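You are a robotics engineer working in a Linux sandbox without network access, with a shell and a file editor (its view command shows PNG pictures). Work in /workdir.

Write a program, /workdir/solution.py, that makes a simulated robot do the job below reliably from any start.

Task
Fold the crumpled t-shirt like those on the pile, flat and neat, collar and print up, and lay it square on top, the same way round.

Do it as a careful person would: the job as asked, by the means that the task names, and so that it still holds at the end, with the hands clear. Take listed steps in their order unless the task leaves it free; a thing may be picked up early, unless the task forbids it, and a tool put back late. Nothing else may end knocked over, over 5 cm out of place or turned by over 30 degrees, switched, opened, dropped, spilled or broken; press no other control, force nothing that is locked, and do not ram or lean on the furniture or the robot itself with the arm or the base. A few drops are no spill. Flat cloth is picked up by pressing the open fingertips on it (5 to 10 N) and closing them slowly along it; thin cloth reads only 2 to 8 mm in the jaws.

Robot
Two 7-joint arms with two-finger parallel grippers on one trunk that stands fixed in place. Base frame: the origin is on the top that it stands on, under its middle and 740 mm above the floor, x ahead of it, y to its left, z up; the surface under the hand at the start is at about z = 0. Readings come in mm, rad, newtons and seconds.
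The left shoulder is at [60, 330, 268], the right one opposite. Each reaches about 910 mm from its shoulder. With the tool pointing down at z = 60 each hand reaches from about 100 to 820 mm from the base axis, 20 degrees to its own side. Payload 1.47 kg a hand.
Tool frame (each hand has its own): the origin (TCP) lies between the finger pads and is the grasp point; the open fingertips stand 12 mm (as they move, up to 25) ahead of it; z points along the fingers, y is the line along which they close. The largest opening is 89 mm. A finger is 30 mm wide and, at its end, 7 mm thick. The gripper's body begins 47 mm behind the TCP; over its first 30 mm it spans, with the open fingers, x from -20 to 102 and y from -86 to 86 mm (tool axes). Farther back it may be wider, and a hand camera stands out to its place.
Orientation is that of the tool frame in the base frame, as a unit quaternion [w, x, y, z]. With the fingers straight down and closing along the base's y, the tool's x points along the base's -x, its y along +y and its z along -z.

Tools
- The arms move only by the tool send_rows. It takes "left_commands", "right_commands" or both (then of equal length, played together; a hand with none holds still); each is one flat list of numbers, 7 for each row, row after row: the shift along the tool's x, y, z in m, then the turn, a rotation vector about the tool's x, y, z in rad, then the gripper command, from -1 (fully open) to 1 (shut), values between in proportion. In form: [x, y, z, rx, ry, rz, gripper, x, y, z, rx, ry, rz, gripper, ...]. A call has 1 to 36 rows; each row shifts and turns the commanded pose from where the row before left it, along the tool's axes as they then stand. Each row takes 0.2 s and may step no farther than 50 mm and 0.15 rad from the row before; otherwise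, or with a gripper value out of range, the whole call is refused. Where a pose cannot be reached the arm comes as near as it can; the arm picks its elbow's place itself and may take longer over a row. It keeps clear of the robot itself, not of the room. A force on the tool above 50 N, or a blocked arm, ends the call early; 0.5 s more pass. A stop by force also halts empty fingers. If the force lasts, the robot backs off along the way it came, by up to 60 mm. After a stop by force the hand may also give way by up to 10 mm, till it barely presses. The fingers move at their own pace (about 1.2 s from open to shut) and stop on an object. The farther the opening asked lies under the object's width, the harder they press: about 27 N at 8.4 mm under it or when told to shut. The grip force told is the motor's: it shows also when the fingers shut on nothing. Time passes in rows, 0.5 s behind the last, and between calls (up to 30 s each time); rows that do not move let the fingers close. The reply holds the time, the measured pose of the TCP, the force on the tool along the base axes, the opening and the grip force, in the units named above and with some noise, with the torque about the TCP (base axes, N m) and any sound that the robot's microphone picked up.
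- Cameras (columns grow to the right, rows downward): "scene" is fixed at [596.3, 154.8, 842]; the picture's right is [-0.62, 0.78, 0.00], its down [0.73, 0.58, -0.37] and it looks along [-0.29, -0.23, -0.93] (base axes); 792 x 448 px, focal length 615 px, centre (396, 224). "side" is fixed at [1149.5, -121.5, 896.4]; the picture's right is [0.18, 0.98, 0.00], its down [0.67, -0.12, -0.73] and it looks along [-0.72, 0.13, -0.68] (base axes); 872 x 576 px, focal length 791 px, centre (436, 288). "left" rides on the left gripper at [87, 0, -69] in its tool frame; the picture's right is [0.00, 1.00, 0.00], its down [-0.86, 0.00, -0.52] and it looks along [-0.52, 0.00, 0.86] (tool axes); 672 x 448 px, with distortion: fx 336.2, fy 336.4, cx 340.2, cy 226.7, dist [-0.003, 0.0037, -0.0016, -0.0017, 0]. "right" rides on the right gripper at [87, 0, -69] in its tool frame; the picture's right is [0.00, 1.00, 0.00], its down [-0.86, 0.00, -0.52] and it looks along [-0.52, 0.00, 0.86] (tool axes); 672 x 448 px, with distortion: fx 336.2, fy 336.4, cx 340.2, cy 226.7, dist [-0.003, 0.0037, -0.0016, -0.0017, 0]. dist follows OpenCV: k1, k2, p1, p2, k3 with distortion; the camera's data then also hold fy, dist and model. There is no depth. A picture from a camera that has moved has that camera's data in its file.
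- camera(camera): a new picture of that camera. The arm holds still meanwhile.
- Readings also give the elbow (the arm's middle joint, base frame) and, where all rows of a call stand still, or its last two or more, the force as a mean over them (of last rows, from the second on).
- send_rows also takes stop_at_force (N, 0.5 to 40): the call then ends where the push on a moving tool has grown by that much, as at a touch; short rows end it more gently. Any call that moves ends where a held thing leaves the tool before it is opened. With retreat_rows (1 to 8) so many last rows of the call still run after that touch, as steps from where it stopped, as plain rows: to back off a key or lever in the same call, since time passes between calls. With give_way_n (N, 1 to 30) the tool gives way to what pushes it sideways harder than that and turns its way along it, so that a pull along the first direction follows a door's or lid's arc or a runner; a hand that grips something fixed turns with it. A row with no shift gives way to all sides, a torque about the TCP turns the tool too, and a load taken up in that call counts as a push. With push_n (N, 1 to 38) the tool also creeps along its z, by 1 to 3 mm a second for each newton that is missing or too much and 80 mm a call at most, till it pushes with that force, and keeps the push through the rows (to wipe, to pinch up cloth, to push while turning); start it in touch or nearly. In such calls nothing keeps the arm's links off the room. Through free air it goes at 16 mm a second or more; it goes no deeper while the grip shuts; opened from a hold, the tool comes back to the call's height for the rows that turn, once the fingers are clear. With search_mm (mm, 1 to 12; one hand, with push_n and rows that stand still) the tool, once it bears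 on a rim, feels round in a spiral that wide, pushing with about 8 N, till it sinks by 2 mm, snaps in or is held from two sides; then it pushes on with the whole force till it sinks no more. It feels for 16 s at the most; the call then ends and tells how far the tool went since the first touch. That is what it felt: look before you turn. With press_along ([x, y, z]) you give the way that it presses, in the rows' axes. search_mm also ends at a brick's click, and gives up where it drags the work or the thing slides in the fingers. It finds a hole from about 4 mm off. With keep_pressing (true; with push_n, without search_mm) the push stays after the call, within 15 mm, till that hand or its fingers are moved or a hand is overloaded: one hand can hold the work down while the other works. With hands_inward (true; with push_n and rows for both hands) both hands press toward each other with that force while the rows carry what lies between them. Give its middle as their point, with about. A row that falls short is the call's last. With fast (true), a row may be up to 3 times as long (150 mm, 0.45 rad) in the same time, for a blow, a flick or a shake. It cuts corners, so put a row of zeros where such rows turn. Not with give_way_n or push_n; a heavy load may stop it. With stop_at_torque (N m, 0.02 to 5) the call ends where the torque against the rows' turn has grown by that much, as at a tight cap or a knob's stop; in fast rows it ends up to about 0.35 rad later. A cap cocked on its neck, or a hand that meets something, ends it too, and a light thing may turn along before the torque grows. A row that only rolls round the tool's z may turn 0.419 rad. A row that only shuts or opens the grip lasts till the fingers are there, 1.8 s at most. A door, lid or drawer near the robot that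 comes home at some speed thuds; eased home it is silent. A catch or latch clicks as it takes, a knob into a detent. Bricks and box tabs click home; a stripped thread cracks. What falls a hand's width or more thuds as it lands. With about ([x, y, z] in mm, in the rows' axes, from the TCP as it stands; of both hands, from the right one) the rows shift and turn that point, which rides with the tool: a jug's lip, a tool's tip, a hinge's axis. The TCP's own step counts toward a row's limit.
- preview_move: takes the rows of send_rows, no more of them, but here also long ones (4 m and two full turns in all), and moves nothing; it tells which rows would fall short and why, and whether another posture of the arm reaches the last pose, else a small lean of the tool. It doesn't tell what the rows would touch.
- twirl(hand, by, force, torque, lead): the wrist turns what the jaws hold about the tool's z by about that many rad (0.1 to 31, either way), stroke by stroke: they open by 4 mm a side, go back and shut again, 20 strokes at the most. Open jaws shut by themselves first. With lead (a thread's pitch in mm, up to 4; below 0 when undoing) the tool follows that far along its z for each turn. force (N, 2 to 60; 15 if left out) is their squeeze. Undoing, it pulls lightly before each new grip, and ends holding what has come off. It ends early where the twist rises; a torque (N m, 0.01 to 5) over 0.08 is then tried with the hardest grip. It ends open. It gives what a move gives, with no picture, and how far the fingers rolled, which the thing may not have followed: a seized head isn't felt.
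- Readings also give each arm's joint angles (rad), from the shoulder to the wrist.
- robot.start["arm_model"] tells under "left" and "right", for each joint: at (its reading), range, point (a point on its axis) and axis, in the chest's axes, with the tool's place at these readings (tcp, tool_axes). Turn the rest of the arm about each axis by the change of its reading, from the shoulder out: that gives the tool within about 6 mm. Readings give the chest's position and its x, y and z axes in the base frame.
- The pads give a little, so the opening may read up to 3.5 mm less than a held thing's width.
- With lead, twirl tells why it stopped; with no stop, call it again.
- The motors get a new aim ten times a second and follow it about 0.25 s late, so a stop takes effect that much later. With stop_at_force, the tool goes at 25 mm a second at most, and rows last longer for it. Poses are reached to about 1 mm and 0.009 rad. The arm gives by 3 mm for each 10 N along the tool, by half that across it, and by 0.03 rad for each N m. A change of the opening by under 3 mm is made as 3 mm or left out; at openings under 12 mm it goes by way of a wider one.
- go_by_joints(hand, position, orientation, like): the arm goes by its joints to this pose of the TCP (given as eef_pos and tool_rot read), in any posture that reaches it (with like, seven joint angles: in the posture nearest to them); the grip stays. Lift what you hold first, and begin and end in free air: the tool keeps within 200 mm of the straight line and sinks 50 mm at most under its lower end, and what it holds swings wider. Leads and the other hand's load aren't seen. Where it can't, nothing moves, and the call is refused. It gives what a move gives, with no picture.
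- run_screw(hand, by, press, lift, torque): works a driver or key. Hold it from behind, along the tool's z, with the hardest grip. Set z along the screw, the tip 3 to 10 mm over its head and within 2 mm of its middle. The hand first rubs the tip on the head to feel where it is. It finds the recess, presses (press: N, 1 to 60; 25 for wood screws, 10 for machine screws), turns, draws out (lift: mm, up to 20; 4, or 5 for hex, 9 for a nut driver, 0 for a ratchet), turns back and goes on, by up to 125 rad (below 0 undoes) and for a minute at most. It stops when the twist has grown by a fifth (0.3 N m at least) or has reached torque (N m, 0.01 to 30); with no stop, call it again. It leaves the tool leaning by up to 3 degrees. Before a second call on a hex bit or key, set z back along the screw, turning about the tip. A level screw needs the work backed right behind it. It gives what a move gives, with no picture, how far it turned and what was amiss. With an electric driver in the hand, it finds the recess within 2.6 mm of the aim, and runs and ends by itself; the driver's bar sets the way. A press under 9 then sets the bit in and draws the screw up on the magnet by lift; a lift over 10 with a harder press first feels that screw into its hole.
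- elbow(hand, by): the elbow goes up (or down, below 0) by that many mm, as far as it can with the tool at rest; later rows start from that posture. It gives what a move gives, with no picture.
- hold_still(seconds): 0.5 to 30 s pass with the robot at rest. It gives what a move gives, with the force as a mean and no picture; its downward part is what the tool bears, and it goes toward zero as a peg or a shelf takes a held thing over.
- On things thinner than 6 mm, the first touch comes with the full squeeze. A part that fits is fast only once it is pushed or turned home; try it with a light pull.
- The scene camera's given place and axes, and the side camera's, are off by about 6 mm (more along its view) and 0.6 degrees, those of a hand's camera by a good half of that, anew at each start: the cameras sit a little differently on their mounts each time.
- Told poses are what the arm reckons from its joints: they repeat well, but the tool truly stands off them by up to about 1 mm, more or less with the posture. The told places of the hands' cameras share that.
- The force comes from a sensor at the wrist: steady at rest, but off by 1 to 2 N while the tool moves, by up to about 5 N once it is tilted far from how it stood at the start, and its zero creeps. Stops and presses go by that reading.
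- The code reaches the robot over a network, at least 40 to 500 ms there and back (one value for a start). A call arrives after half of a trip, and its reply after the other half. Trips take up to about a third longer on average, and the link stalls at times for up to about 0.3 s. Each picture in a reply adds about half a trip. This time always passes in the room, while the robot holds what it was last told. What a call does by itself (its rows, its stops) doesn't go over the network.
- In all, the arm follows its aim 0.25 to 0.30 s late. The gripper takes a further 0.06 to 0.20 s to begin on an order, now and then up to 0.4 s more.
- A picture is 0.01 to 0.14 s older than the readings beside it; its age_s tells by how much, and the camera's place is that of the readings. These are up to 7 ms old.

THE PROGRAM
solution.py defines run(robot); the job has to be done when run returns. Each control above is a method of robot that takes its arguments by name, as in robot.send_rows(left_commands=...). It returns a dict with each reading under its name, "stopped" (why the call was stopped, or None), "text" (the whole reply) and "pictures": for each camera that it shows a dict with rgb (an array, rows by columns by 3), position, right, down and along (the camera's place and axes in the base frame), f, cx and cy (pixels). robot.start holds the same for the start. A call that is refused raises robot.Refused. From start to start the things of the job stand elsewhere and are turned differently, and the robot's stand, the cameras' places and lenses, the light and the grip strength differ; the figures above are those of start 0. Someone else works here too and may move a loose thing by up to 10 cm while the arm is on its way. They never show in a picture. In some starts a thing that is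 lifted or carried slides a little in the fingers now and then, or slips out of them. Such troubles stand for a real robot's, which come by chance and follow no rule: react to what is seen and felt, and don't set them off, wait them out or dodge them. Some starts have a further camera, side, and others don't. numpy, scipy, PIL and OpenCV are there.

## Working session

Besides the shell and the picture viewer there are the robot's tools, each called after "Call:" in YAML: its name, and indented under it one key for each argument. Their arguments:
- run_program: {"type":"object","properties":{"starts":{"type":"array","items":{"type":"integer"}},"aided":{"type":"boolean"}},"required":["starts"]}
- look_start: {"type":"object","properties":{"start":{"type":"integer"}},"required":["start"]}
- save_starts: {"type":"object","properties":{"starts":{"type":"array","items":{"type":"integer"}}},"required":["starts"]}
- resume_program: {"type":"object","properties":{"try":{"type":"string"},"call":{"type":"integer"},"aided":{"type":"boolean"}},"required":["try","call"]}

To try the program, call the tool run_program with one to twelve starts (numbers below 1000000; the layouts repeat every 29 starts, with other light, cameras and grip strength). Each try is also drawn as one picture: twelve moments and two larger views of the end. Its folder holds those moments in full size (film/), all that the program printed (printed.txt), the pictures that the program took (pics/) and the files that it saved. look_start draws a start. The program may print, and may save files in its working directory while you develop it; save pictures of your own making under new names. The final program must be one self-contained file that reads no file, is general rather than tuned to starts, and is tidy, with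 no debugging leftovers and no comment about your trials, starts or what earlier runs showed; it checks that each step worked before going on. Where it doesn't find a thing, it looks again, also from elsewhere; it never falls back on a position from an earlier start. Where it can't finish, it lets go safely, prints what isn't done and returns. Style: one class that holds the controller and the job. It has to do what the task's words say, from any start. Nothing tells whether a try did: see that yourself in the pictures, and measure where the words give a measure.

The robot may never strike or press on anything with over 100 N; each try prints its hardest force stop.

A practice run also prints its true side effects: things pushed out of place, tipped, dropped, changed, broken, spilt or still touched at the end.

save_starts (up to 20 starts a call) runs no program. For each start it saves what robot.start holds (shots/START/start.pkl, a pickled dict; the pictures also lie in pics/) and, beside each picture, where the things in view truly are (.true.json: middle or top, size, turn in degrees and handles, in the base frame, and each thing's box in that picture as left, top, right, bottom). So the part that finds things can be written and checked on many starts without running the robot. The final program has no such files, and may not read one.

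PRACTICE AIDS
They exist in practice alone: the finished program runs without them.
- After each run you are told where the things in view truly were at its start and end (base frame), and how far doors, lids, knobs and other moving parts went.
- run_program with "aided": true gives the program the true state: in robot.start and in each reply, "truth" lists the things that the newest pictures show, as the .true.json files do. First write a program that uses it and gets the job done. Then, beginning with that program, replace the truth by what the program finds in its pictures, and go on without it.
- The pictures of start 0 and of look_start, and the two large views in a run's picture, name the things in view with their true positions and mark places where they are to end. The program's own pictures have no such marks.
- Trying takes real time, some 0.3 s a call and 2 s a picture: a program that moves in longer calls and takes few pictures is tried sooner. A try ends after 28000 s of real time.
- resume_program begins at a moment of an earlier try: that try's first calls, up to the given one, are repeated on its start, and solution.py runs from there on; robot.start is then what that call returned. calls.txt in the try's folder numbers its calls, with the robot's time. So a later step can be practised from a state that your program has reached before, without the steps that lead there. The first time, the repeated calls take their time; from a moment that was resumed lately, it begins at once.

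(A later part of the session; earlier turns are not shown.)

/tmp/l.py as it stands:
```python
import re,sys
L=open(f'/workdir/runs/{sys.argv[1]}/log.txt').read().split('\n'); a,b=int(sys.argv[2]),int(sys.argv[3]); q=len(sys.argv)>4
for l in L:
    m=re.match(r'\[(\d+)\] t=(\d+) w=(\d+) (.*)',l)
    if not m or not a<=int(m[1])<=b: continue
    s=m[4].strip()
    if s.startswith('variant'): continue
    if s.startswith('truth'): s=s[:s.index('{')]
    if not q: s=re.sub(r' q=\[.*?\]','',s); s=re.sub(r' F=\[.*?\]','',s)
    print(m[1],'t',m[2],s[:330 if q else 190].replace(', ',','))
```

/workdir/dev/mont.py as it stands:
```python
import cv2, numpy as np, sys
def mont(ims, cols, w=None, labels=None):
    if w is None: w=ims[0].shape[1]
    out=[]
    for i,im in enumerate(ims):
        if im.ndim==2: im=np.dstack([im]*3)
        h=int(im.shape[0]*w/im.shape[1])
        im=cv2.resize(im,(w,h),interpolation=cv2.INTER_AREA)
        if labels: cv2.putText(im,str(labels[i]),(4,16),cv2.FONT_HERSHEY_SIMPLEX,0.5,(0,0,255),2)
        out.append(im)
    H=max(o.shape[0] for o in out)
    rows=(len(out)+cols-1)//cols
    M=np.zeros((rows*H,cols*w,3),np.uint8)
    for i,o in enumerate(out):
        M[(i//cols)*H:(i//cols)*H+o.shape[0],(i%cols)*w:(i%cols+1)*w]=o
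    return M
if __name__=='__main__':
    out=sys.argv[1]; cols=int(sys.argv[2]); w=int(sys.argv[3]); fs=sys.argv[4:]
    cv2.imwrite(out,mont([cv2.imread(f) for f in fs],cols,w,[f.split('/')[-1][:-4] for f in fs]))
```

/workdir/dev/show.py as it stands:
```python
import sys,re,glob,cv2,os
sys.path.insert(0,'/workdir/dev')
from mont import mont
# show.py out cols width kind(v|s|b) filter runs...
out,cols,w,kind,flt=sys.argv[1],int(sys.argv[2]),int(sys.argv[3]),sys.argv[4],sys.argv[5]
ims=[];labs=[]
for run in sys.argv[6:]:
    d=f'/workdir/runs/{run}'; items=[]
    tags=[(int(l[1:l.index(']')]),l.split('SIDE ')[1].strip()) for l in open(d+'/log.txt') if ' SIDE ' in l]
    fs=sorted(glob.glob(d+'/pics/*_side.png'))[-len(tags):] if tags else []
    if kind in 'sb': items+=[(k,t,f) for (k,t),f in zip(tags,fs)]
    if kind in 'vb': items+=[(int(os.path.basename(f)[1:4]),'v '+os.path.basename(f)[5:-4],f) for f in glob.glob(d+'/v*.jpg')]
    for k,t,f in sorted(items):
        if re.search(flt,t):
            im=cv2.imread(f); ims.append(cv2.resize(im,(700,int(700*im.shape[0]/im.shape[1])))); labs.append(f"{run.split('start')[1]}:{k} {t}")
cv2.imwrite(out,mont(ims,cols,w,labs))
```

Call:
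run_program:
  starts: [0,2,3,4,5,6,8,12,14,17,10,1]
  aided: true

```text
start 0: the program ran to its end; ended at 266 s after 101 calls; force stops 0; side effects: none; picture: runs/017_start0/film.png
truly, at the start (base frame, mm): blue work t-shirt middle [550.0, 38.0, 37.0], its own corners (two of the hem, then the upper outer ends) [[642.0, 92.0, 2.0], [561.0, 6.0, 2.0], [657.0, -63.0, 1.0], [590.0, 100.0, 1.0]], the middle of its top edge [458.0, -79.0, 2.0], 14% lying open; folded blue t-shirt middle [494.0, 420.0, 29.0], turned 92.0 degrees
truly, at the end (base frame, mm): blue work t-shirt middle [511.0, 416.0, 44.0], its own corners (two of the hem, then the upper outer ends) [[382.0, 322.0, 41.0], [453.0, 538.0, 41.0], [547.0, 581.0, 1.0], [553.0, 284.0, 7.0]], the middle of its top edge [362.0, 413.0, 41.0], 32% lying open; folded blue t-shirt middle [494.0, 420.0, 29.0], turned 92.0 degrees
variant {}
clock 264.2 stage inspect [-133.4, 201.0, [128.7, 154.0], [198.0, 190.0]]

start 2: the program ran to its end; ended at 270 s after 99 calls; force stops 0; side effects: none; picture: runs/017_start2/film.png
truly, at the start (base frame, mm): blue work t-shirt middle [558.0, -30.0, 37.0], its own corners (two of the hem, then the upper outer ends) [[636.0, -102.0, 2.0], [530.0, -49.0, 2.0], [493.0, -161.0, 1.0], [629.0, -49.0, 1.0]], the middle of its top edge [419.0, 24.0, 2.0], 14% lying open; folded blue t-shirt middle [717.0, 341.0, 29.0], turned 56.0 degrees
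truly, at the end (base frame, mm): blue work t-shirt middle [733.0, 281.0, 49.0], its own corners (two of the hem, then the upper outer ends) [[660.0, 268.0, 44.0], [729.0, 158.0, 44.0], [891.0, 489.0, 6.0], [701.0, 153.0, 6.0]], the middle of its top edge [598.0, 425.0, 41.0], 36% lying open
variant {}
clock 268.1 stage inspect [-153.8, 211.0, [159.2, 120.2], [187.0, 187.0]]

start 3: the program ran to its end; ended at 250 s after 93 calls; force stops 0; side effects: wj tee is still touched; picture: runs/017_start3/film.png
truly, at the start (base frame, mm): blue work t-shirt middle [491.0, 13.0, 37.0], its own corners (two of the hem, then the upper outer ends) [[580.0, -46.0, 2.0], [467.0, -10.0, 2.0], [449.0, -127.0, 1.0], [565.0, 5.0, 1.0]], the middle of its top edge [346.0, 45.0, 2.0], 14% lying open; folded blue t-shirt middle [697.0, 347.0, 29.0], turned 30.0 degrees; folded blue t-shirt middle [699.0, 350.0, 9.0], turned 28.0 degrees
truly, at the end (base frame, mm): blue work t-shirt middle [407.0, 97.0, 45.0], its own corners (two of the hem, then the upper outer ends) [[334.0, 22.0, 11.0], [305.0, 73.0, 76.0], [315.0, 24.0, 5.0], [349.0, 100.0, 26.0]], the middle of its top edge [287.0, 99.0, 136.0], 20% lying open
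variant {'stack_w': 50, 'stack_end': 22}
Starting over: the cloth left the right hand
clock 249.7 stage recover [-159.0, 191.0, [121.6, 147.4], [187.0, 187.0]]

start 4: the program ran to its end; ended at 153 s after 53 calls; force stops 0; side effects: wj tee is still touched; picture: runs/017_start4/film.png
truly, at the start (base frame, mm): blue work t-shirt middle [417.0, -45.0, 37.0], its own corners (two of the hem, then the upper outer ends) [[511.0, -95.0, 2.0], [395.0, -70.0, 2.0], [387.0, -188.0, 1.0], [491.0, -46.0, 1.0]], the middle of its top edge [270.0, -27.0, 2.0], 14% lying open; folded blue t-shirt middle [603.0, 355.0, 29.0], turned 52.0 degrees; folded blue t-shirt middle [600.0, 359.0, 9.0], turned 49.0 degrees
truly, at the end (base frame, mm): blue work t-shirt middle [323.0, 394.0, 154.0], its own corners (two of the hem, then the upper outer ends) [[373.0, 431.0, 530.0], [415.0, 403.0, 147.0], [175.0, 182.0, 11.0], [409.0, 449.0, 47.0]], the middle of its top edge [342.0, 295.0, 2.0], 17% lying open
variant {'stack_in': 35, 'stack_drag': 5, 'stack_sweep': 0}
Starting over: the hands don't hold the hem
clock 152.5 stage recover None

start 5: the program ran to its end; ended at 180 s after 74 calls; force stops 0; side effects: wj tee is still touched; picture: runs/017_start5/film.png
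truly, at the start (base frame, mm): blue work t-shirt middle [479.0, -3.0, 37.0], its own corners (two of the hem, then the upper outer ends) [[580.0, -39.0, 2.0], [462.0, -31.0, 2.0], [471.0, -149.0, 1.0], [553.0, 7.0, 1.0]], the middle of its top edge [331.0, -6.0, 2.0], 15% lying open; folded blue t-shirt middle [603.0, 247.0, 29.0], turned 42.0 degrees
truly, at the end (base frame, mm): blue work t-shirt middle [412.0, -134.0, 59.0], its own corners (two of the hem, then the upper outer ends) [[380.0, -357.0, 184.0], [316.0, -336.0, 48.0], [262.0, -120.0, 1.0], [505.0, 33.0, 42.0]], the middle of its top edge [437.0, 114.0, 2.0], 36% lying open
variant {}
Starting over: the hem doesn't lie flat
Starting over: the hem doesn't lie flat
clock 180.4 stage recover None

start 6: the program ran to its end; ended at 271 s after 117 calls; force stops 0; side effects: none; picture: runs/017_start6/film.png
truly, at the start (base frame, mm): blue work t-shirt middle [401.0, 161.0, 37.0], its own corners (two of the hem, then the upper outer ends) [[498.0, 116.0, 2.0], [381.0, 134.0, 2.0], [380.0, 16.0, 1.0], [475.0, 164.0, 1.0]], the middle of its top edge [253.0, 169.0, 2.0], 14% lying open; folded blue t-shirt middle [622.0, 315.0, 29.0], turned 41.0 degrees; folded blue t-shirt middle [628.0, 328.0, 9.0], turned 39.0 degrees
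truly, at the end (base frame, mm): blue work t-shirt middle [357.0, -12.0, 17.0], its own corners (two of the hem, then the upper outer ends) [[509.0, 178.0, 18.0], [623.0, -13.0, 16.0], [359.0, -168.0, 1.0], [96.0, 57.0, 5.0]], the middle of its top edge [323.0, -92.0, 39.0], 37% lying open
variant {'stack_w': 50, 'stack_end': 22}
Starting over: a hand fell short of its goal
Starting over: a move was stopped: stopped in row 3 (left hand): the arm was blocked (arm near the other arm); the commanded pose is now the measured one
clock 270.6 stage recover None

start 8: the program ran to its end; ended at 194 s after 81 calls; force stops 0; side effects: wj tee is still touched; picture: runs/017_start8/film.png
truly, at the start (base frame, mm): blue work t-shirt middle [414.0, -42.0, 37.0], its own corners (two of the hem, then the upper outer ends) [[488.0, -119.0, 2.0], [385.0, -60.0, 2.0], [342.0, -170.0, 1.0], [485.0, -66.0, 1.0]], the middle of its top edge [279.0, 20.0, 2.0], 14% lying open; folded blue t-shirt middle [634.0, 277.0, 29.0], turned 33.0 degrees; folded blue t-shirt middle [637.0, 283.0, 9.0], turned 31.0 degrees
truly, at the end (base frame, mm): blue work t-shirt middle [413.0, -175.0, 99.0], its own corners (two of the hem, then the upper outer ends) [[403.0, -15.0, 13.0], [427.0, 23.0, 8.0], [331.0, -59.0, 5.0], [469.0, -305.0, 310.0]], the middle of its top edge [426.0, -290.0, 85.0], 23% lying open
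variant {'stack_in': 35, 'stack_drag': 5, 'stack_sweep': 0}
Starting over: the hem doesn't lie flat
Starting over: the hem doesn't lie flat
clock 194.0 stage recover None

start 12: the program ran to its end; ended at 187 s after 74 calls; force stops 0; side effects: wj tee is still touched; picture: runs/017_start12/film.png
truly, at the start (base frame, mm): blue work t-shirt middle [372.0, 159.0, 37.0], its own corners (two of the hem, then the upper outer ends) [[445.0, 80.0, 2.0], [343.0, 141.0, 2.0], [297.0, 32.0, 1.0], [442.0, 133.0, 1.0]], the middle of its top edge [238.0, 223.0, 2.0], 14% lying open; folded blue t-shirt middle [559.0, 485.0, 29.0], turned 61.0 degrees; folded blue t-shirt middle [560.0, 492.0, 9.0], turned 58.0 degrees
truly, at the end (base frame, mm): blue work t-shirt middle [379.0, -9.0, 68.0], its own corners (two of the hem, then the upper outer ends) [[391.0, -261.0, 258.0], [432.0, -286.0, -7.0], [186.0, 110.0, 1.0], [403.0, 161.0, 15.0]], the middle of its top edge [449.0, 235.0, 4.0], 35% lying open
variant {'stack_w': 76, 'stack_in': 55, 'stack_end': 32}
Starting over: the hem doesn't lie flat
Starting over: the hem doesn't lie flat
clock 187.1 stage recover None

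start 14: the program ran to its end; ended at 278 s after 104 calls; force stops 0; side effects: none; picture: runs/017_start14/film.png
truly, at the start (base frame, mm): blue work t-shirt middle [474.0, -108.0, 37.0], its own corners (two of the hem, then the upper outer ends) [[559.0, -172.0, 2.0], [448.0, -130.0, 2.0], [423.0, -245.0, 1.0], [547.0, -121.0, 1.0]], the middle of its top edge [331.0, -68.0, 2.0], 14% lying open; folded blue t-shirt middle [665.0, 308.0, 29.0], turned 44.0 degrees; folded blue t-shirt middle [668.0, 319.0, 9.0], turned 42.0 degrees
truly, at the end (base frame, mm): blue work t-shirt middle [671.0, 221.0, 48.0], its own corners (two of the hem, then the upper outer ends) [[585.0, -47.0, 2.0], [561.0, 161.0, 2.0], [852.0, 382.0, 18.0], [610.0, 126.0, 25.0]], the middle of its top edge [582.0, 382.0, 41.0], 36% lying open
variant {'stack_w': 76, 'stack_in': 55, 'stack_end': 32}
clock 277.1 stage inspect [-166.6, 211.0, [151.8, 115.0], [187.0, 187.0]]

start 17: the program ran to its end; ended at 181 s after 76 calls; force stops 0; side effects: wj tee is still touched; picture: runs/017_start17/film.png
truly, at the start (base frame, mm): blue work t-shirt middle [554.0, 35.0, 37.0], its own corners (two of the hem, then the upper outer ends) [[628.0, 112.0, 2.0], [573.0, 6.0, 2.0], [684.0, -33.0, 1.0], [575.0, 106.0, 1.0]], the middle of its top edge [497.0, -103.0, 2.0], 14% lying open; folded blue t-shirt middle [497.0, 332.0, 29.0], turned 97.0 degrees; folded blue t-shirt middle [492.0, 332.0, 9.0], turned 94.0 degrees
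truly, at the end (base frame, mm): blue work t-shirt middle [399.0, -398.0, 70.0], its own corners (two of the hem, then the upper outer ends) [[517.0, -545.0, 2.0], [568.0, -581.0, 254.0], [586.0, -321.0, 1.0], [247.0, -207.0, 46.0]], the middle of its top edge [230.0, -252.0, 2.0], 30% lying open
variant {'stack_in': 35, 'stack_drag': 5, 'stack_sweep': 0}
Starting over: the hem doesn't lie flat
Starting over: the hem doesn't lie flat
clock 181.0 stage recover None

start 10: the program ran to its end; ended at 131 s after 61 calls; force stops 0; side effects: wj tee is still touched; picture: runs/017_start10/film.png
truly, at the start (base frame, mm): blue work t-shirt middle [337.0, 7.0, 37.0], its own corners (two of the hem, then the upper outer ends) [[444.0, 9.0, 2.0], [331.0, -27.0, 2.0], [382.0, -133.0, 1.0], [403.0, 42.0, 1.0]], the middle of its top edge [201.0, -51.0, 2.0], 15% lying open; folded blue t-shirt middle [575.0, 309.0, 29.0], turned 64.0 degrees; folded blue t-shirt middle [578.0, 318.0, 9.0], turned 61.0 degrees
truly, at the end (base frame, mm): blue work t-shirt middle [277.0, 63.0, 140.0], its own corners (two of the hem, then the upper outer ends) [[392.0, 68.0, 3.0], [257.0, -8.0, 2.0], [212.0, -128.0, 1.0], [254.0, 178.0, 478.0]], the middle of its top edge [312.0, 164.0, 119.0], 16% lying open
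variant {}
Starting over: a hand fell short of its goal
Starting over: a hand fell short of its goal
clock 131.0 stage recover None

start 1: the program ran to its end; ended at 215 s after 74 calls; force stops 0; side effects: wj tee is still touched; picture: runs/017_start1/film.png
truly, at the start (base frame, mm): blue work t-shirt middle [224.0, 40.0, 37.0], its own corners (two of the hem, then the upper outer ends) [[330.0, 25.0, 2.0], [212.0, 8.0, 2.0], [245.0, -105.0, 1.0], [294.0, 64.0, 1.0]], the middle of its top edge [79.0, 6.0, 2.0], 14% lying open; folded blue t-shirt middle [477.0, 400.0, 29.0], turned 38.0 degrees; folded blue t-shirt middle [483.0, 410.0, 9.0], turned 35.0 degrees
truly, at the end (base frame, mm): blue work t-shirt middle [413.0, -111.0, 50.0], its own corners (two of the hem, then the upper outer ends) [[464.0, -284.0, -49.0], [450.0, -288.0, 213.0], [264.0, -190.0, 1.0], [567.0, 29.0, -72.0]], the middle of its top edge [424.0, 32.0, 7.0], 26% lying open
variant {'stack_w': 50, 'stack_end': 22}
Starting over: the hem doesn't lie flat
Starting over: the hem doesn't lie flat
clock 215.2 stage recover None
```

```bash
cd /workdir; python3 /tmp/h.py 017 | cut -c1-170
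```

```text
runs/017_start0/log.txt
   [4] t=8 w=15 ===== take_lobe
   [8] t=16 pinch r 632,-52 S2:27/H1:92
   [10] t=25 w=140 ===== take_lowest
   [14] t=39 pinch l 441,103 H0:39/S3:170
   [16] t=46 w=522 ===== take_sleeve
   [20] t=57   HANG l H0:34/H1:383 w=5.1 r S2:28/N:331 w=4.0 span 682 z 495 232 508 65 194
   [26] t=69 pinch l 408,28 S3:42/H1:211
   [28] t=78 w=1049 ===== take_hem
   [32] t=90   HANG l S3:33/N:342 w=3.5 r S2:29/N:332 w=4.0 span 606 z 93 95 587 567 429
   [44] t=110 pinch l 405,181 H0:42/N:266 r 319,-232 H1:25/S2:96
   [50] t=136   HANG l H0:33/H1:401 w=3.5 r H1:23/H0:394 w=3.5 span 413 z 716 682 174 176 72
   [53] t=140 PRINTS [[(477, -79), '15.7deg']]
   [56] t=148 w=2138 ===== halve
   [68] t=182 w=2492 ===== tuck
   [83] t=226 w=3016 ===== stack
   [97] t=261 w=3365 ===== inspect
runs/017_start1/log.txt
   [4] t=8 w=18 ===== take_lobe
   [8] t=18 pinch r 231,-73 S2:35/H1:83
   [10] t=30 w=221 ===== take_lowest
   [14] t=44 pinch l 405,115 H0:24/S3:156
   [16] t=52 w=612 ===== take_sleeve
   [20] t=66   HANG l H0:20/H1:425 w=4.7 r S2:44/N:332 w=4.0 span 694 z 508 201 495 76 200
   [26] t=78 pinch l 497,139 S3:23/H1:112
   [28] t=86 w=1183 ===== take_hem
   [32] t=99   HANG l S3:24/N:344 w=3.6 r S2:44/N:347 w=4.0 span 619 z 85 128 562 581 422
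   [38] t=110 w=1616 FAILED the hem doesn't lie flat
   [39] t=110 w=1627 ===== recover
   [42] t=118 w=1705 ===== take_lowest
   [46] t=131 pinch r 220,46 S2:19/H1:28
   [48] t=144 w=2095 ===== take_sleeve
   [52] t=157   HANG l S3:25/N:351 w=3.6 r S2:17/N:401 w=2.9 span 695 z 41 9 500 516 362
   [58] t=169 pinch r 420,35 H1:99/N:257
   [60] t=182 w=2777 ===== take_hem
   [64] t=195   HANG l S3:25/N:324 w=3.6 r H1:129/H0:369 w=2.5 span 619 z 278 451 151 582 294
   [70] t=207 w=3094 FAILED the hem doesn't lie flat
   [71] t=207 w=3101 ===== recover
runs/017_start2/log.txt
   [4] t=8 w=20 ===== take_lobe
   [8] t=18 pinch r 493,-131 S2:30/H1:90
   [10] t=26 w=126 ===== take_lowest
   [14] t=40 pinch l 466,98 H0:26/S3:150
   [16] t=48 w=537 ===== take_sleeve
   [20] t=60   HANG l H0:34/H1:378 w=5.2 r S2:24/N:327 w=4.1 span 667 z 513 226 502 67 201
   [26] t=72 pinch l 396,126 S3:19/H1:192
   [28] t=84 w=1154 ===== take_hem
   [32] t=97   HANG l S3:17/N:362 w=3.6 r S2:23/N:337 w=4.1 span 644 z 86 99 569 574 440
   [44] t=118 pinch r 528,-102 H1:33/S2:60 l 294,248 H0:45/N:246
   [50] t=146   HANG l H0:32/H1:403 w=3.6 r H1:16/H0:402 w=3.6 span 406 z 699 703 195 197 76
   [53] t=150 PRINTS [[(511, 9), '1.8deg']]
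   [56] t=159 w=2233 ===== halve
   [68] t=189 w=2547 ===== tuck
   [81] t=227 w=3072 ===== stack
   [95] t=265 w=3451 ===== inspect
runs/017_start3/log.txt
   [4] t=8 w=19 ===== take_lobe
   [8] t=15 pinch r 445,-91 S2:36/H1:84
   [10] t=24 w=122 ===== take_lowest
   [14] t=36 pinch l 429,108 H0:34/S3:127
   [16] t=44 w=522 ===== take_sleeve
   [20] t=57   HANG l H0:35/H1:407 w=4.4 r S2:49/N:337 w=4.1 span 701 z 501 227 499 56 189
   [26] t=67 pinch l 306,146 S3:24/H1:189
   [28] t=79 w=1144 ===== take_hem
   [32] t=93   HANG l S3:24/N:354 w=4.4 r S2:48/N:340 w=4.1 span 635 z 79 101 569 577 435
   [44] t=115 pinch r 459,-133 H1:37/S2:57 l 356,273 H0:52/N:225
   [50] t=136   HANG l H0:40/H1:401 w=3.6 r H1:21/H0:393 w=3.6 span 394 z 706 689 174 192 65
   [53] t=140 PRINTS [[(486, 64), '-20.7deg']]
   [56] t=147 w=2181 ===== halve
   [68] t=177 w=2626 ===== tuck
   [81] t=214 w=3112 ===== stack
   [89] t=241 w=3346 FAILED the cloth left the right hand
   [90] t=241 w=3350 ===== recover
runs/017_start4/log.txt
   [4] t=8 w=16 ===== take_lobe
   [8] t=15 pinch r 385,-157 S2:31/H1:88
   [10] t=27 w=200 ===== take_lowest
   [14] t=39 pinch l 430,75 H0:40/S3:155
   [16] t=47 w=618 ===== take_sleeve
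   [20] t=59   HANG l H0:37/H1:392 w=4.4 r S2:30/N:345 w=4.4 span 692 z 511 222 498 55 187
   [26] t=68 pinch l 241,174 S3:29/H1:193
   [28] t=80 w=1208 ===== take_hem
   [32] t=92   HANG l S3:31/N:351 w=3.6 r S2:24/N:347 w=4.4 span 645 z 80 95 574 560 446
   [44] t=111 pinch r 407,-130 H1:47/S2:54 l 251,258 H0:46/N:231
   [49] t=148 w=2178 FAILED the hands don't hold the hem
   [50] t=148 w=2181 ===== recover
runs/017_start5/log.txt
   [4] t=7 w=17 ===== take_lobe
   [8] t=14 pinch r 463,-110 S2:40/H1:79
   [10] t=22 w=128 ===== take_lowest
   [14] t=36 pinch l 352,13 H0:36/S3:95
   [16] t=43 w=523 ===== take_sleeve
   [20] t=56   HANG l H0:29/H1:427 w=4.0 r S2:44/N:331 w=4.4 span 714 z 509 219 490 64 196
   [26] t=66 pinch l 432,-21 S3:27/H1:137
   [28] t=74 w=1039 ===== take_hem
   [32] t=86   HANG l S3:24/N:345 w=3.6 r S2:45/N:342 w=4.4 span 619 z 86 130 566 581 426
   [38] t=96 w=1458 FAILED the hem doesn't lie flat
   [39] t=96 w=1469 ===== recover
   [42] t=102 w=1548 ===== take_lowest
   [46] t=113 pinch r 387,-67 S2:10/H1:21
   [48] t=120 w=1831 ===== take_sleeve
   [52] t=132   HANG l S3:25/N:350 w=3.6 r S2:6/N:344 w=6.4 span 630 z 11 27 502 510 360
   [58] t=142 pinch r 210,5 H0:153/N:277
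   [60] t=153 w=2323 ===== take_hem
   [64] t=165   HANG l S3:25/N:343 w=3.6 r H0:162/H1:326 w=2.8 span 506 z 419 255 2 580 232
   [70] t=175 w=2596 FAILED the hem doesn't lie flat
   [71] t=175 w=2603 ===== recover
runs/017_start6/log.txt
   [4] t=8 w=15 ===== take_lobe
   [8] t=14 pinch r 362,48 S2:37/H1:88
   [10] t=26 w=235 ===== take_lowest
   [14] t=38 pinch l 324,147 H0:36/S3:180
   [16] t=46 w=577 ===== take_sleeve
   [20] t=58   HANG l H0:29/H1:396 w=6.3 r S2:20/N:333 w=5.0 span 712 z 521 230 494 83 201
   [26] t=68 pinch l 436,113 S3:24/H1:103
   [28] t=76 w=1131 ===== take_hem
   [32] t=87   HANG l S3:27/N:343 w=3.6 r S2:22/N:330 w=5.0 span 612 z 86 102 563 573 435
   [44] t=106 pinch r 354,-69 H1:38/S2:127 l 189,330 H0:39/N:237
   [45] t=111 w=1637 FAILED a hand fell short of its goal
   [46] t=111 w=1639 ===== recover
   [52] t=121 w=1652 ===== take_lobe
   [56] t=126 pinch r 465,145 N:97/S3:99
   [58] t=134 w=1748 ===== take_lowest
   [65] t=152 pinch l 250,-134 H0:30/H1:70
   [67] t=160 w=2173 ===== take_sleeve
   [71] t=170   HANG l H0:35/H1:178 w=5.0 r N:180/S2:241 w=3.6 span 434 z 609 437 380 218 549
   [77] t=180 pinch l 249,180 H1:66/H0:112
   [79] t=193 w=2726 ===== take_hem
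   [83] t=201   HANG l H1:76/N:259 w=3.3 r N:186/S2:252 w=4.0 span 406 z 253 505 334 180 491
   [95] t=219 pinch r 345,-150 S3:47/S2:189 l 429,265 H0:11/H1:132
   [101] t=240   HANG l H0:21/H1:321 w=4.3 r S3:38/N:291 w=4.0 span 462 z 696 378 124 709 476
   [104] t=244 PRINTS []
   [104] t=244 w=3290 ===== change_hands
   [106] t=251   HANG l H0:21/H1:335 w=4.0 r S3:39/N:298 w=3.6 span 359 z 684 356 89 673 422
   [109] t=261 w=3468 FAILED a move was stopped: stopped in row 3 (left hand): the arm was blocked (arm near the 
   [110] t=261   HANG l H0:30/H1:239 w=33.7 r S3:83/N:261 w=33.7 span 356 z 21 16 1 5 39
   [111] t=261   HANG l H0:30/H1:239 w=33.7 r S3:83/N:261 w=33.7 span 356 z 21 16 1 5 39
   [111] t=261 w=3474 ===== recover
runs/017_start8/log.txt
   [4] t=7 w=19 ===== take_lobe
   [8] t=16 pinch r 347,-139 S2:31/H1:88
   [10] t=25 w=135 ===== take_lowest
   [14] t=37 pinch l 389,11 H0:32/S3:98
   [16] t=45 w=545 ===== take_sleeve
   [20] t=57   HANG l H0:25/S3:95 w=6.5 r S2:37/N:331 w=4.0 span 627 z 494 169 500 410 327
   [26] t=68 pinch l 294,-58 H1:41/N:133
   [28] t=80 w=1233 ===== take_hem
   [32] t=90   HANG l H0:317/H1:319 w=2.5 r S2:37/N:314 w=4.0 span 426 z 260 268 578 119 287
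   [38] t=101 w=1587 FAILED the hem doesn't lie flat
   [39] t=101 w=1597 ===== recover
   [42] t=108 w=1660 ===== take_lowest
   [49] t=124 pinch r 369,84 N:102/S2:139
   [51] t=131 w=2012 ===== take_sleeve
   [55] t=141   HANG l H0:315/H1:337 w=2.5 r H1:140/H0:267 w=4.0 span 423 z 414 528 238 222 263
   [65] t=159 pinch r 305,63 S3:25/N:79
   [67] t=166 w=2554 ===== take_hem
   [71] t=176   HANG l H0:284/H1:301 w=2.5 r S3:49/N:243 w=4.7 span 415 z 308 287 151 549 348
   [77] t=188 w=2884 FAILED the hem doesn't lie flat
   [78] t=188 w=2893 ===== recover
runs/017_start10/log.txt
   [4] t=7 w=16 ===== take_lobe
   [8] t=15 pinch r 357,-108 S2:35/H1:85
   [10] t=23 w=154 ===== take_lowest
   [17] t=40 pinch l 264,-81 S3:26/H0:198
   [19] t=52 w=704 ===== take_sleeve
   [23] t=63   HANG l S3:23/N:355 w=3.6 r S2:55/N:280 w=4.5 span 504 z 260 365 634 600 418
   [41] t=87 w=1579 FAILED a hand fell short of its goal
   [42] t=87 w=1585 ===== recover
   [45] t=93 w=1671 ===== take_lowest
   [52] t=112 pinch l 143,-93 S3:16/H0:213
   [54] t=120 w=2104 ===== take_sleeve
   [57] t=125 w=2203 FAILED a hand fell short of its goal
   [58] t=125 w=2207 ===== recover
runs/017_start12/log.txt
   [4] t=8 w=17 ===== take_lobe
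   [8] t=15 pinch r 302,70 S2:38/H1:82
   [10] t=24 w=153 ===== take_lowest
   [14] t=36 pinch l 407,117 H0:35/S3:103
   [16] t=44 w=518 ===== take_sleeve
   [20] t=56   HANG l H0:36/H1:401 w=5.3 r S2:41/N:322 w=4.4 span 693 z 509 219 510 78 209
   [26] t=67 pinch l 381,193 S3:23/H0:103
   [28] t=74 w=1028 ===== take_hem
   [32] t=86   HANG l S3:24/N:346 w=4.4 r S2:41/N:338 w=4.4 span 618 z 84 130 581 583 430
   [38] t=97 w=1436 FAILED the hem doesn't lie flat
   [39] t=97 w=1448 ===== recover
   [42] t=104 w=1540 ===== take_lowest
   [46] t=116 pinch r 324,20 H1:11/S2:21
   [48] t=129 w=1915 ===== take_sleeve
   [52] t=140   HANG l S3:25/N:351 w=3.9 r S2:21/N:373 w=3.9 span 660 z 23 58 491 512 358
   [58] t=150 pinch r 176,235 H0:117/N:275
   [60] t=158 w=2371 ===== take_hem
   [64] t=170   HANG l S3:25/N:335 w=4.4 r H0:89/H1:348 w=3.9 span 518 z 498 243 1 583 242
   [70] t=181 w=2670 FAILED the hem doesn't lie flat
   [71] t=181 w=2678 ===== recover
runs/017_start14/log.txt
   [4] t=8 w=18 ===== take_lobe
   [8] t=15 pinch r 420,-212 S2:33/H1:87
   [10] t=24 w=139 ===== take_lowest
   [14] t=37 pinch l 438,47 H0:40/S3:132
   [16] t=44 w=524 ===== take_sleeve
   [20] t=56   HANG l H0:42/H1:396 w=4.8 r S2:23/N:335 w=4.1 span 665 z 501 207 503 71 198
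   [26] t=66 pinch l 319,99 S3:22/H1:157
   [28] t=78 w=1145 ===== take_hem
   [32] t=91   HANG l S3:17/N:364 w=4.3 r S2:23/N:344 w=4.1 span 652 z 77 89 573 576 439
   [44] t=110 pinch r 446,-194 H1:34/S2:65 l 297,197 H0:44/N:257
   [50] t=137   HANG l H0:31/H1:422 w=3.6 r H1:31/H0:418 w=3.2 span 419 z 684 692 192 206 70
   [53] t=141 PRINTS [[(455, -12), '20.4deg']]
   [56] t=148 w=2172 ===== halve
   [68] t=176 w=2560 ===== tuck
   [81] t=213 w=3071 ===== stack
   [98] t=269 w=3656 ===== inspect
runs/017_start17/log.txt
   [4] t=7 w=13 ===== take_lobe
   [8] t=14 pinch r 655,-34 S2:29/H1:91
   [10] t=23 w=123 ===== take_lowest
   [14] t=36 pinch l 434,-11 H0:43/S3:186
   [16] t=43 w=484 ===== take_sleeve
   [20] t=54   HANG l H0:42/H1:397 w=4.0 r S2:24/N:326 w=4.0 span 697 z 508 223 507 54 198
   [26] t=64 pinch l 454,-56 S3:25/H1:137
   [28] t=75 w=1045 ===== take_hem
   [32] t=88   HANG l S3:22/N:344 w=3.6 r S2:24/N:318 w=4.0 span 601 z 72 83 581 583 436
   [38] t=98 w=1541 FAILED the hem doesn't lie flat
   [39] t=98 w=1546 ===== recover
   [42] t=103 w=1597 ===== take_lowest
   [46] t=113 pinch r 318,-180 S2:29/H1:44
   [48] t=120 w=1892 ===== take_sleeve
   [52] t=130   HANG l S3:23/N:343 w=3.6 r S2:19/N:325 w=4.8 span 608 z 7 26 488 513 369
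   [58] t=139 pinch r 502,-235 H1:102/N:258
   [60] t=147 w=2319 ===== take_hem
   [64] t=159   HANG l S3:23/N:338 w=3.6 r H1:100/H0:340 w=4.8 span 628 z 300 511 76 581 256
   [72] t=175 w=2818 FAILED the hem doesn't lie flat
   [73] t=175 w=2822 ===== recover
```

```bash
cd /workdir; python3 dev/show.py /tmp/a.png 5 384 v 'take_hem' 017_start{0,2,3,4,14,6,1,5,12,17}; grep -hE "HEM_CORN|BORDER|NOOK" runs/017_start{1,5,12,17}/log.txt | head -50
```

```text
[21] t=69 w=874    NOOK [323.9, 271.4, 120.0, -12.5, 0.0, 0.0]
[21] t=69 w=874    NOOK [221.1, -140.9, 120.0, 49.5, 0.0, 0.0]
[33] t=102 w=1477    NOOK [384.3, 13.8, 120.0, 46.7, 0.0, 0.0]
[38] t=110 w=1616    HEM_CORNERS [(-136, 184), (17, -219)]
[38] t=110 w=1616    BORDER [106.6, '0.7deg', 13.4]
[53] t=160 w=2328    NOOK [273.3, 386.5, 120.0, 14.8, 0.0, 0.0]
[53] t=160 w=2328    NOOK [157.3, -1.6, 120.0, 73.5, 0.0, 0.0]
[65] t=198 w=3012    NOOK [530.4, 194.1, 120.0, -16.1, 0.0, 0.0]
[70] t=207 w=3094    HEM_CORNERS [(-35, 239), (-141, -92)]
[70] t=207 w=3094    BORDER [97.0, '-4.0deg', 19.4]
[21] t=59 w=762    NOOK [171.6, 40.8, 120.0, -68.9, 0.0, 0.0]
[21] t=59 w=762    NOOK [277.0, -369.3, 120.0, -10.3, 0.0, 0.0]
[33] t=88 w=1332    NOOK [467.4, -191.5, 120.0, 18.8, 0.0, 0.0]
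[38] t=96 w=1458    HEM_CORNERS [(-118, 145), (82, -231)]
[38] t=96 w=1458    BORDER [84.0, '0.8deg', 1.7]
[53] t=134 w=2053    NOOK [483.1, 134.4, 120.0, -24.8, 0.0, 0.0]
[53] t=134 w=2053    NOOK [451.6, -206.1, 120.0, 17.5, 0.0, 0.0]
[65] t=167 w=2511    NOOK [482.4, 92.2, 120.0, -29.4, 0.0, 0.0]
[70] t=175 w=2596    HEM_CORNERS [(-106, 287), (-34, -136)]
[70] t=175 w=2596    BORDER [134.7, '7.9deg', 24.3]
[21] t=59 w=749    NOOK [255.8, 236.5, 120.0, -25.5, 0.0, 0.0]
[21] t=59 w=749    NOOK [195.5, -140.9, 120.0, 54.4, 0.0, 0.0]
[33] t=89 w=1306    NOOK [435.4, -9.8, 120.0, 40.5, 0.0, 0.0]
[38] t=97 w=1436    HEM_CORNERS [(-117, 167), (68, -229)]
[38] t=97 w=1436    BORDER [84.7, '0.5deg', 2.3]
[53] t=142 w=2136    NOOK [460.0, 333.2, 120.0, 0.5, 0.0, 0.0]
[53] t=142 w=2136    NOOK [415.0, -24.2, 120.0, 40.7, 0.0, 0.0]
[65] t=173 w=2562    NOOK [494.7, 217.5, 120.0, -14.5, 0.0, 0.0]
[70] t=181 w=2670    HEM_CORNERS [(-125, 277), (23, -158)]
[70] t=181 w=2670    BORDER [112.7, '13.9deg', 30.5]
[21] t=57 w=700    NOOK [202.6, 41.3, 120.0, -63.7, 0.0, 0.0]
[21] t=57 w=700    NOOK [276.6, -378.5, 120.0, -12.7, 0.0, 0.0]
[33] t=90 w=1423    NOOK [360.8, -411.4, 120.0, -15.2, 0.0, 0.0]
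[38] t=98 w=1541    HEM_CORNERS [(69, 236), (-128, -163)]
[38] t=98 w=1541    BORDER [89.0, '-1.4deg', 2.5]
[53] t=133 w=2090    NOOK [224.0, 83.7, 120.0, -56.3, 0.0, 0.0]
[53] t=133 w=2090    NOOK [269.0, -272.7, 120.0, 15.3, 0.0, 0.0]
[65] t=162 w=2650    NOOK [191.5, -151.4, 120.0, -74.7, 0.0, 0.0]
[72] t=175 w=2818    HEM_CORNERS [(-213, 162), (1, -171)]
[72] t=175 w=2818    BORDER [73.9, '7.3deg', 16.0]
```

View /tmp/a.png

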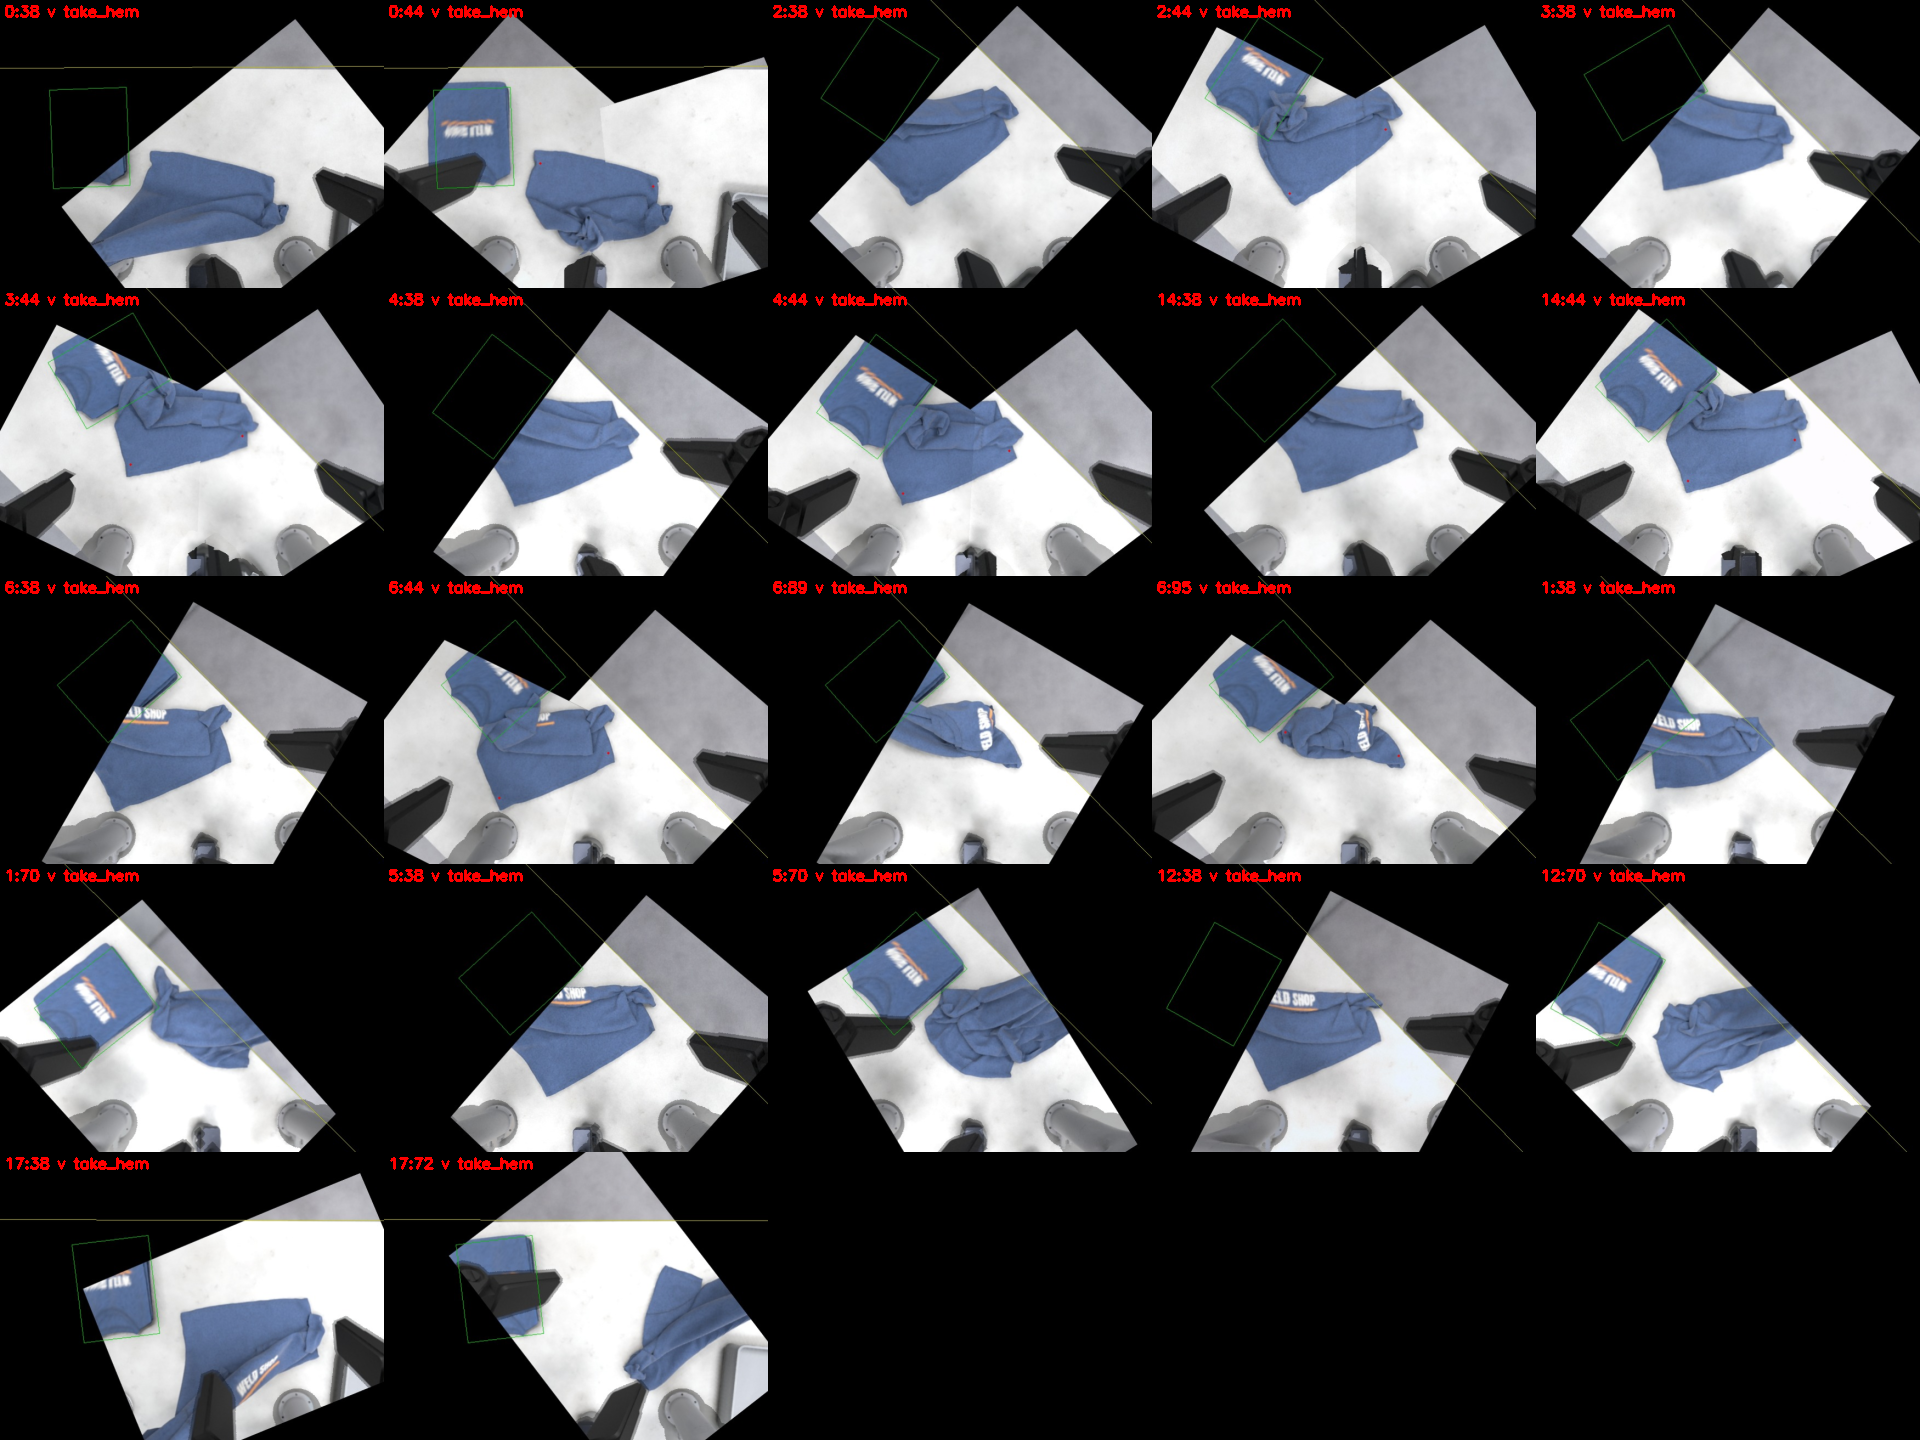

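```bash
cd /workdir; python3 /tmp/l.py 017_start5 28 39 | cut -c1-330; python3 /tmp/l.py 017_start0 28 45 | cut -c1-330;  python3 dev/show.py /tmp/a.png 4 480 s 'take_hem|take_sleeve' 017_start{0,5,12,17,8,10}
```

```text
28 t 74 send  |l [432,-24,3,22,0,0] w=4.0 |r [278,-370,120,-10,-4,0] w=4.0
28 t 74 ===== take_hem
29 t 77 send  |l [322,128,557,-38,1,-1] w=3.6 |r [319,-248,560,17,0,0] w=4.0
30 t 84 send stopped in row 7 (left hand): the force on the tool changed by as much |l [323,255,557,-37,0,0] w=4.0 |r [319,-377,559,17,0,0] w=4.4
30 t 84 STRETCH 632.0
30 t 84 PLAN [6.0,[(354,132),'-2.0deg']]
30 t 84 PLAN [0.7,[(252,-72),'-178.0deg']]
31 t 86 send  |l [180,236,576,-35,0,0] w=3.6 |r [203,-383,574,19,0,0] w=4.4
32 t 86 truth [[161,134,86],[202,-313,130],[161,-397,566],[199,222,581]] [185,-75,426] 
32 t 86 SIDE take_hem hang
33 t 88 send  |l [422,243,335,-35,0,0] w=4.0 |r [442,-376,336,19,0,0] w=4.4
33 t 88 NOOK [467.4,-191.5,120.0,18.8,0.0,0.0]
34 t 90 send  |l [422,244,335,-36,0,0] w=3.6 |r [468,-192,120,19,0,0] w=4.0
35 t 92 send  |l [422,244,334,-36,0,0] w=3.6 |r [467,-192,120,19,0,0] w=59.6
36 t 93 send  |l [422,244,334,-36,0,0] w=3.6 |r [468,-191,210,19,0,0] w=59.6
37 t 96 send  |l [422,244,334,-36,0,0] w=3.6 |r [233,-136,436,48,20,22] w=88.8
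38 t 96 truth [[151,155,5],[390,-241,13],[475,-229,27],[441,230,340]] [399,74,39] 
38 t 96 HEM_CORNERS [(-118,145),(82,-231)]
38 t 96 BORDER [84.0,'0.8deg',1.7]
38 t 96 FAILED the hem doesn't lie flat
39 t 96 truth [[151,155,5],[390,-241,13],[475,-229,27],[441,230,340]] [399,74,39] 
39 t 96 SIDE take_hem failed
39 t 96 ===== recover
28 t 78 send  |l [409,26,3,-4,0,0] w=3.5 |r [606,-300,121,3,0,0] w=4.0
28 t 78 ===== take_hem
29 t 82 send  |l [402,111,556,-33,9,-6] w=3.5 |r [401,-269,561,10,4,1] w=4.0
30 t 88 send stopped in row 6 (left hand): the force on the tool changed by as much |l [403,231,556,-33,4,-2] w=3.5 |r [401,-389,556,10,3,0] w=4.0
30 t 88 STRETCH 619.6
30 t 88 PLAN [0.0,[(402,-78),'12.0deg']]
30 t 88 PLAN [0.1,[(402,-78),'-144.0deg']]
31 t 90 send  |l [398,231,575,-21,9,-2] w=3.5 |r [523,-362,575,22,21,-1] w=4.0
32 t 90 truth [[439,162,93],[488,-278,95],[549,-359,587],[372,250,567]] [437,-76,429] 
32 t 90 SIDE take_hem hang
33 t 93 send  |l [162,181,336,-21,0,0] w=3.5 |r [289,-414,334,22,0,0] w=4.0
33 t 93 NOOK [259.5,-234.4,120.0,25.6,0.0,0.0]
34 t 96 send  |l [162,182,336,-21,0,0] w=3.5 |r [258,-235,120,26,-4,-2] w=4.0
35 t 97 send  |l [162,182,336,-21,0,0] w=3.5 |r [258,-235,120,26,-4,-2] w=59.5
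36 t 99 send  |l [162,182,336,-21,0,0] w=3.5 |r [258,-236,211,26,-4,-2] w=59.5
37 t 101 send  |l [162,182,336,-21,0,0] w=3.5 |r [284,-149,435,39,24,19] w=88.8
38 t 101 truth [[442,198,12],[333,-250,11],[251,-300,1],[135,201,334]] [189,18,45] 
38 t 101 HEM_CORNERS [(96,262),(-83,-145)]
38 t 101 BORDER [89.1,'-1.0deg',3.8]
38 t 101 NOOK [150.0,23.6,120.0,-73.6,0.0,0.0]
39 t 104 send  |l [149,24,120,-73,0,0] w=3.5 |r [285,-149,434,39,24,19] w=88.8
40 t 106 send  |l [149,24,120,-73,0,0] w=59.5 |r [285,-149,434,39,24,19] w=88.8
41 t 108 send  |l [150,24,210,-73,0,0] w=59.5 |r [285,-149,434,39,24,19] w=88.8
42 t 110 send  |l [287,130,436,-41,24,-20] w=88.3 |r [309,-253,435,17,25,8] w=88.8
43 t 110 truth [[442,198,12],[333,-250,11],[250,-299,1],[116,39,49]] [194,19,9] 
44 t 110 truth [[442,198,12],[333,-250,11],[250,-299,1],[116,39,49]] [194,19,9] 
44 t 110 HEM_CORNERS [(96,262),(-83,-145)]
44 t 110 BORDER [91.3,'-0.6deg',2.9]
44 t 110 PINCH {'l': (405,181),'r': (319,-232)} [78.3] {}
45 t 116 send  |l [404,180,15,78,0,0] w=41.9 |r [320,-235,18,-102,-2,-10] w=41.9
```

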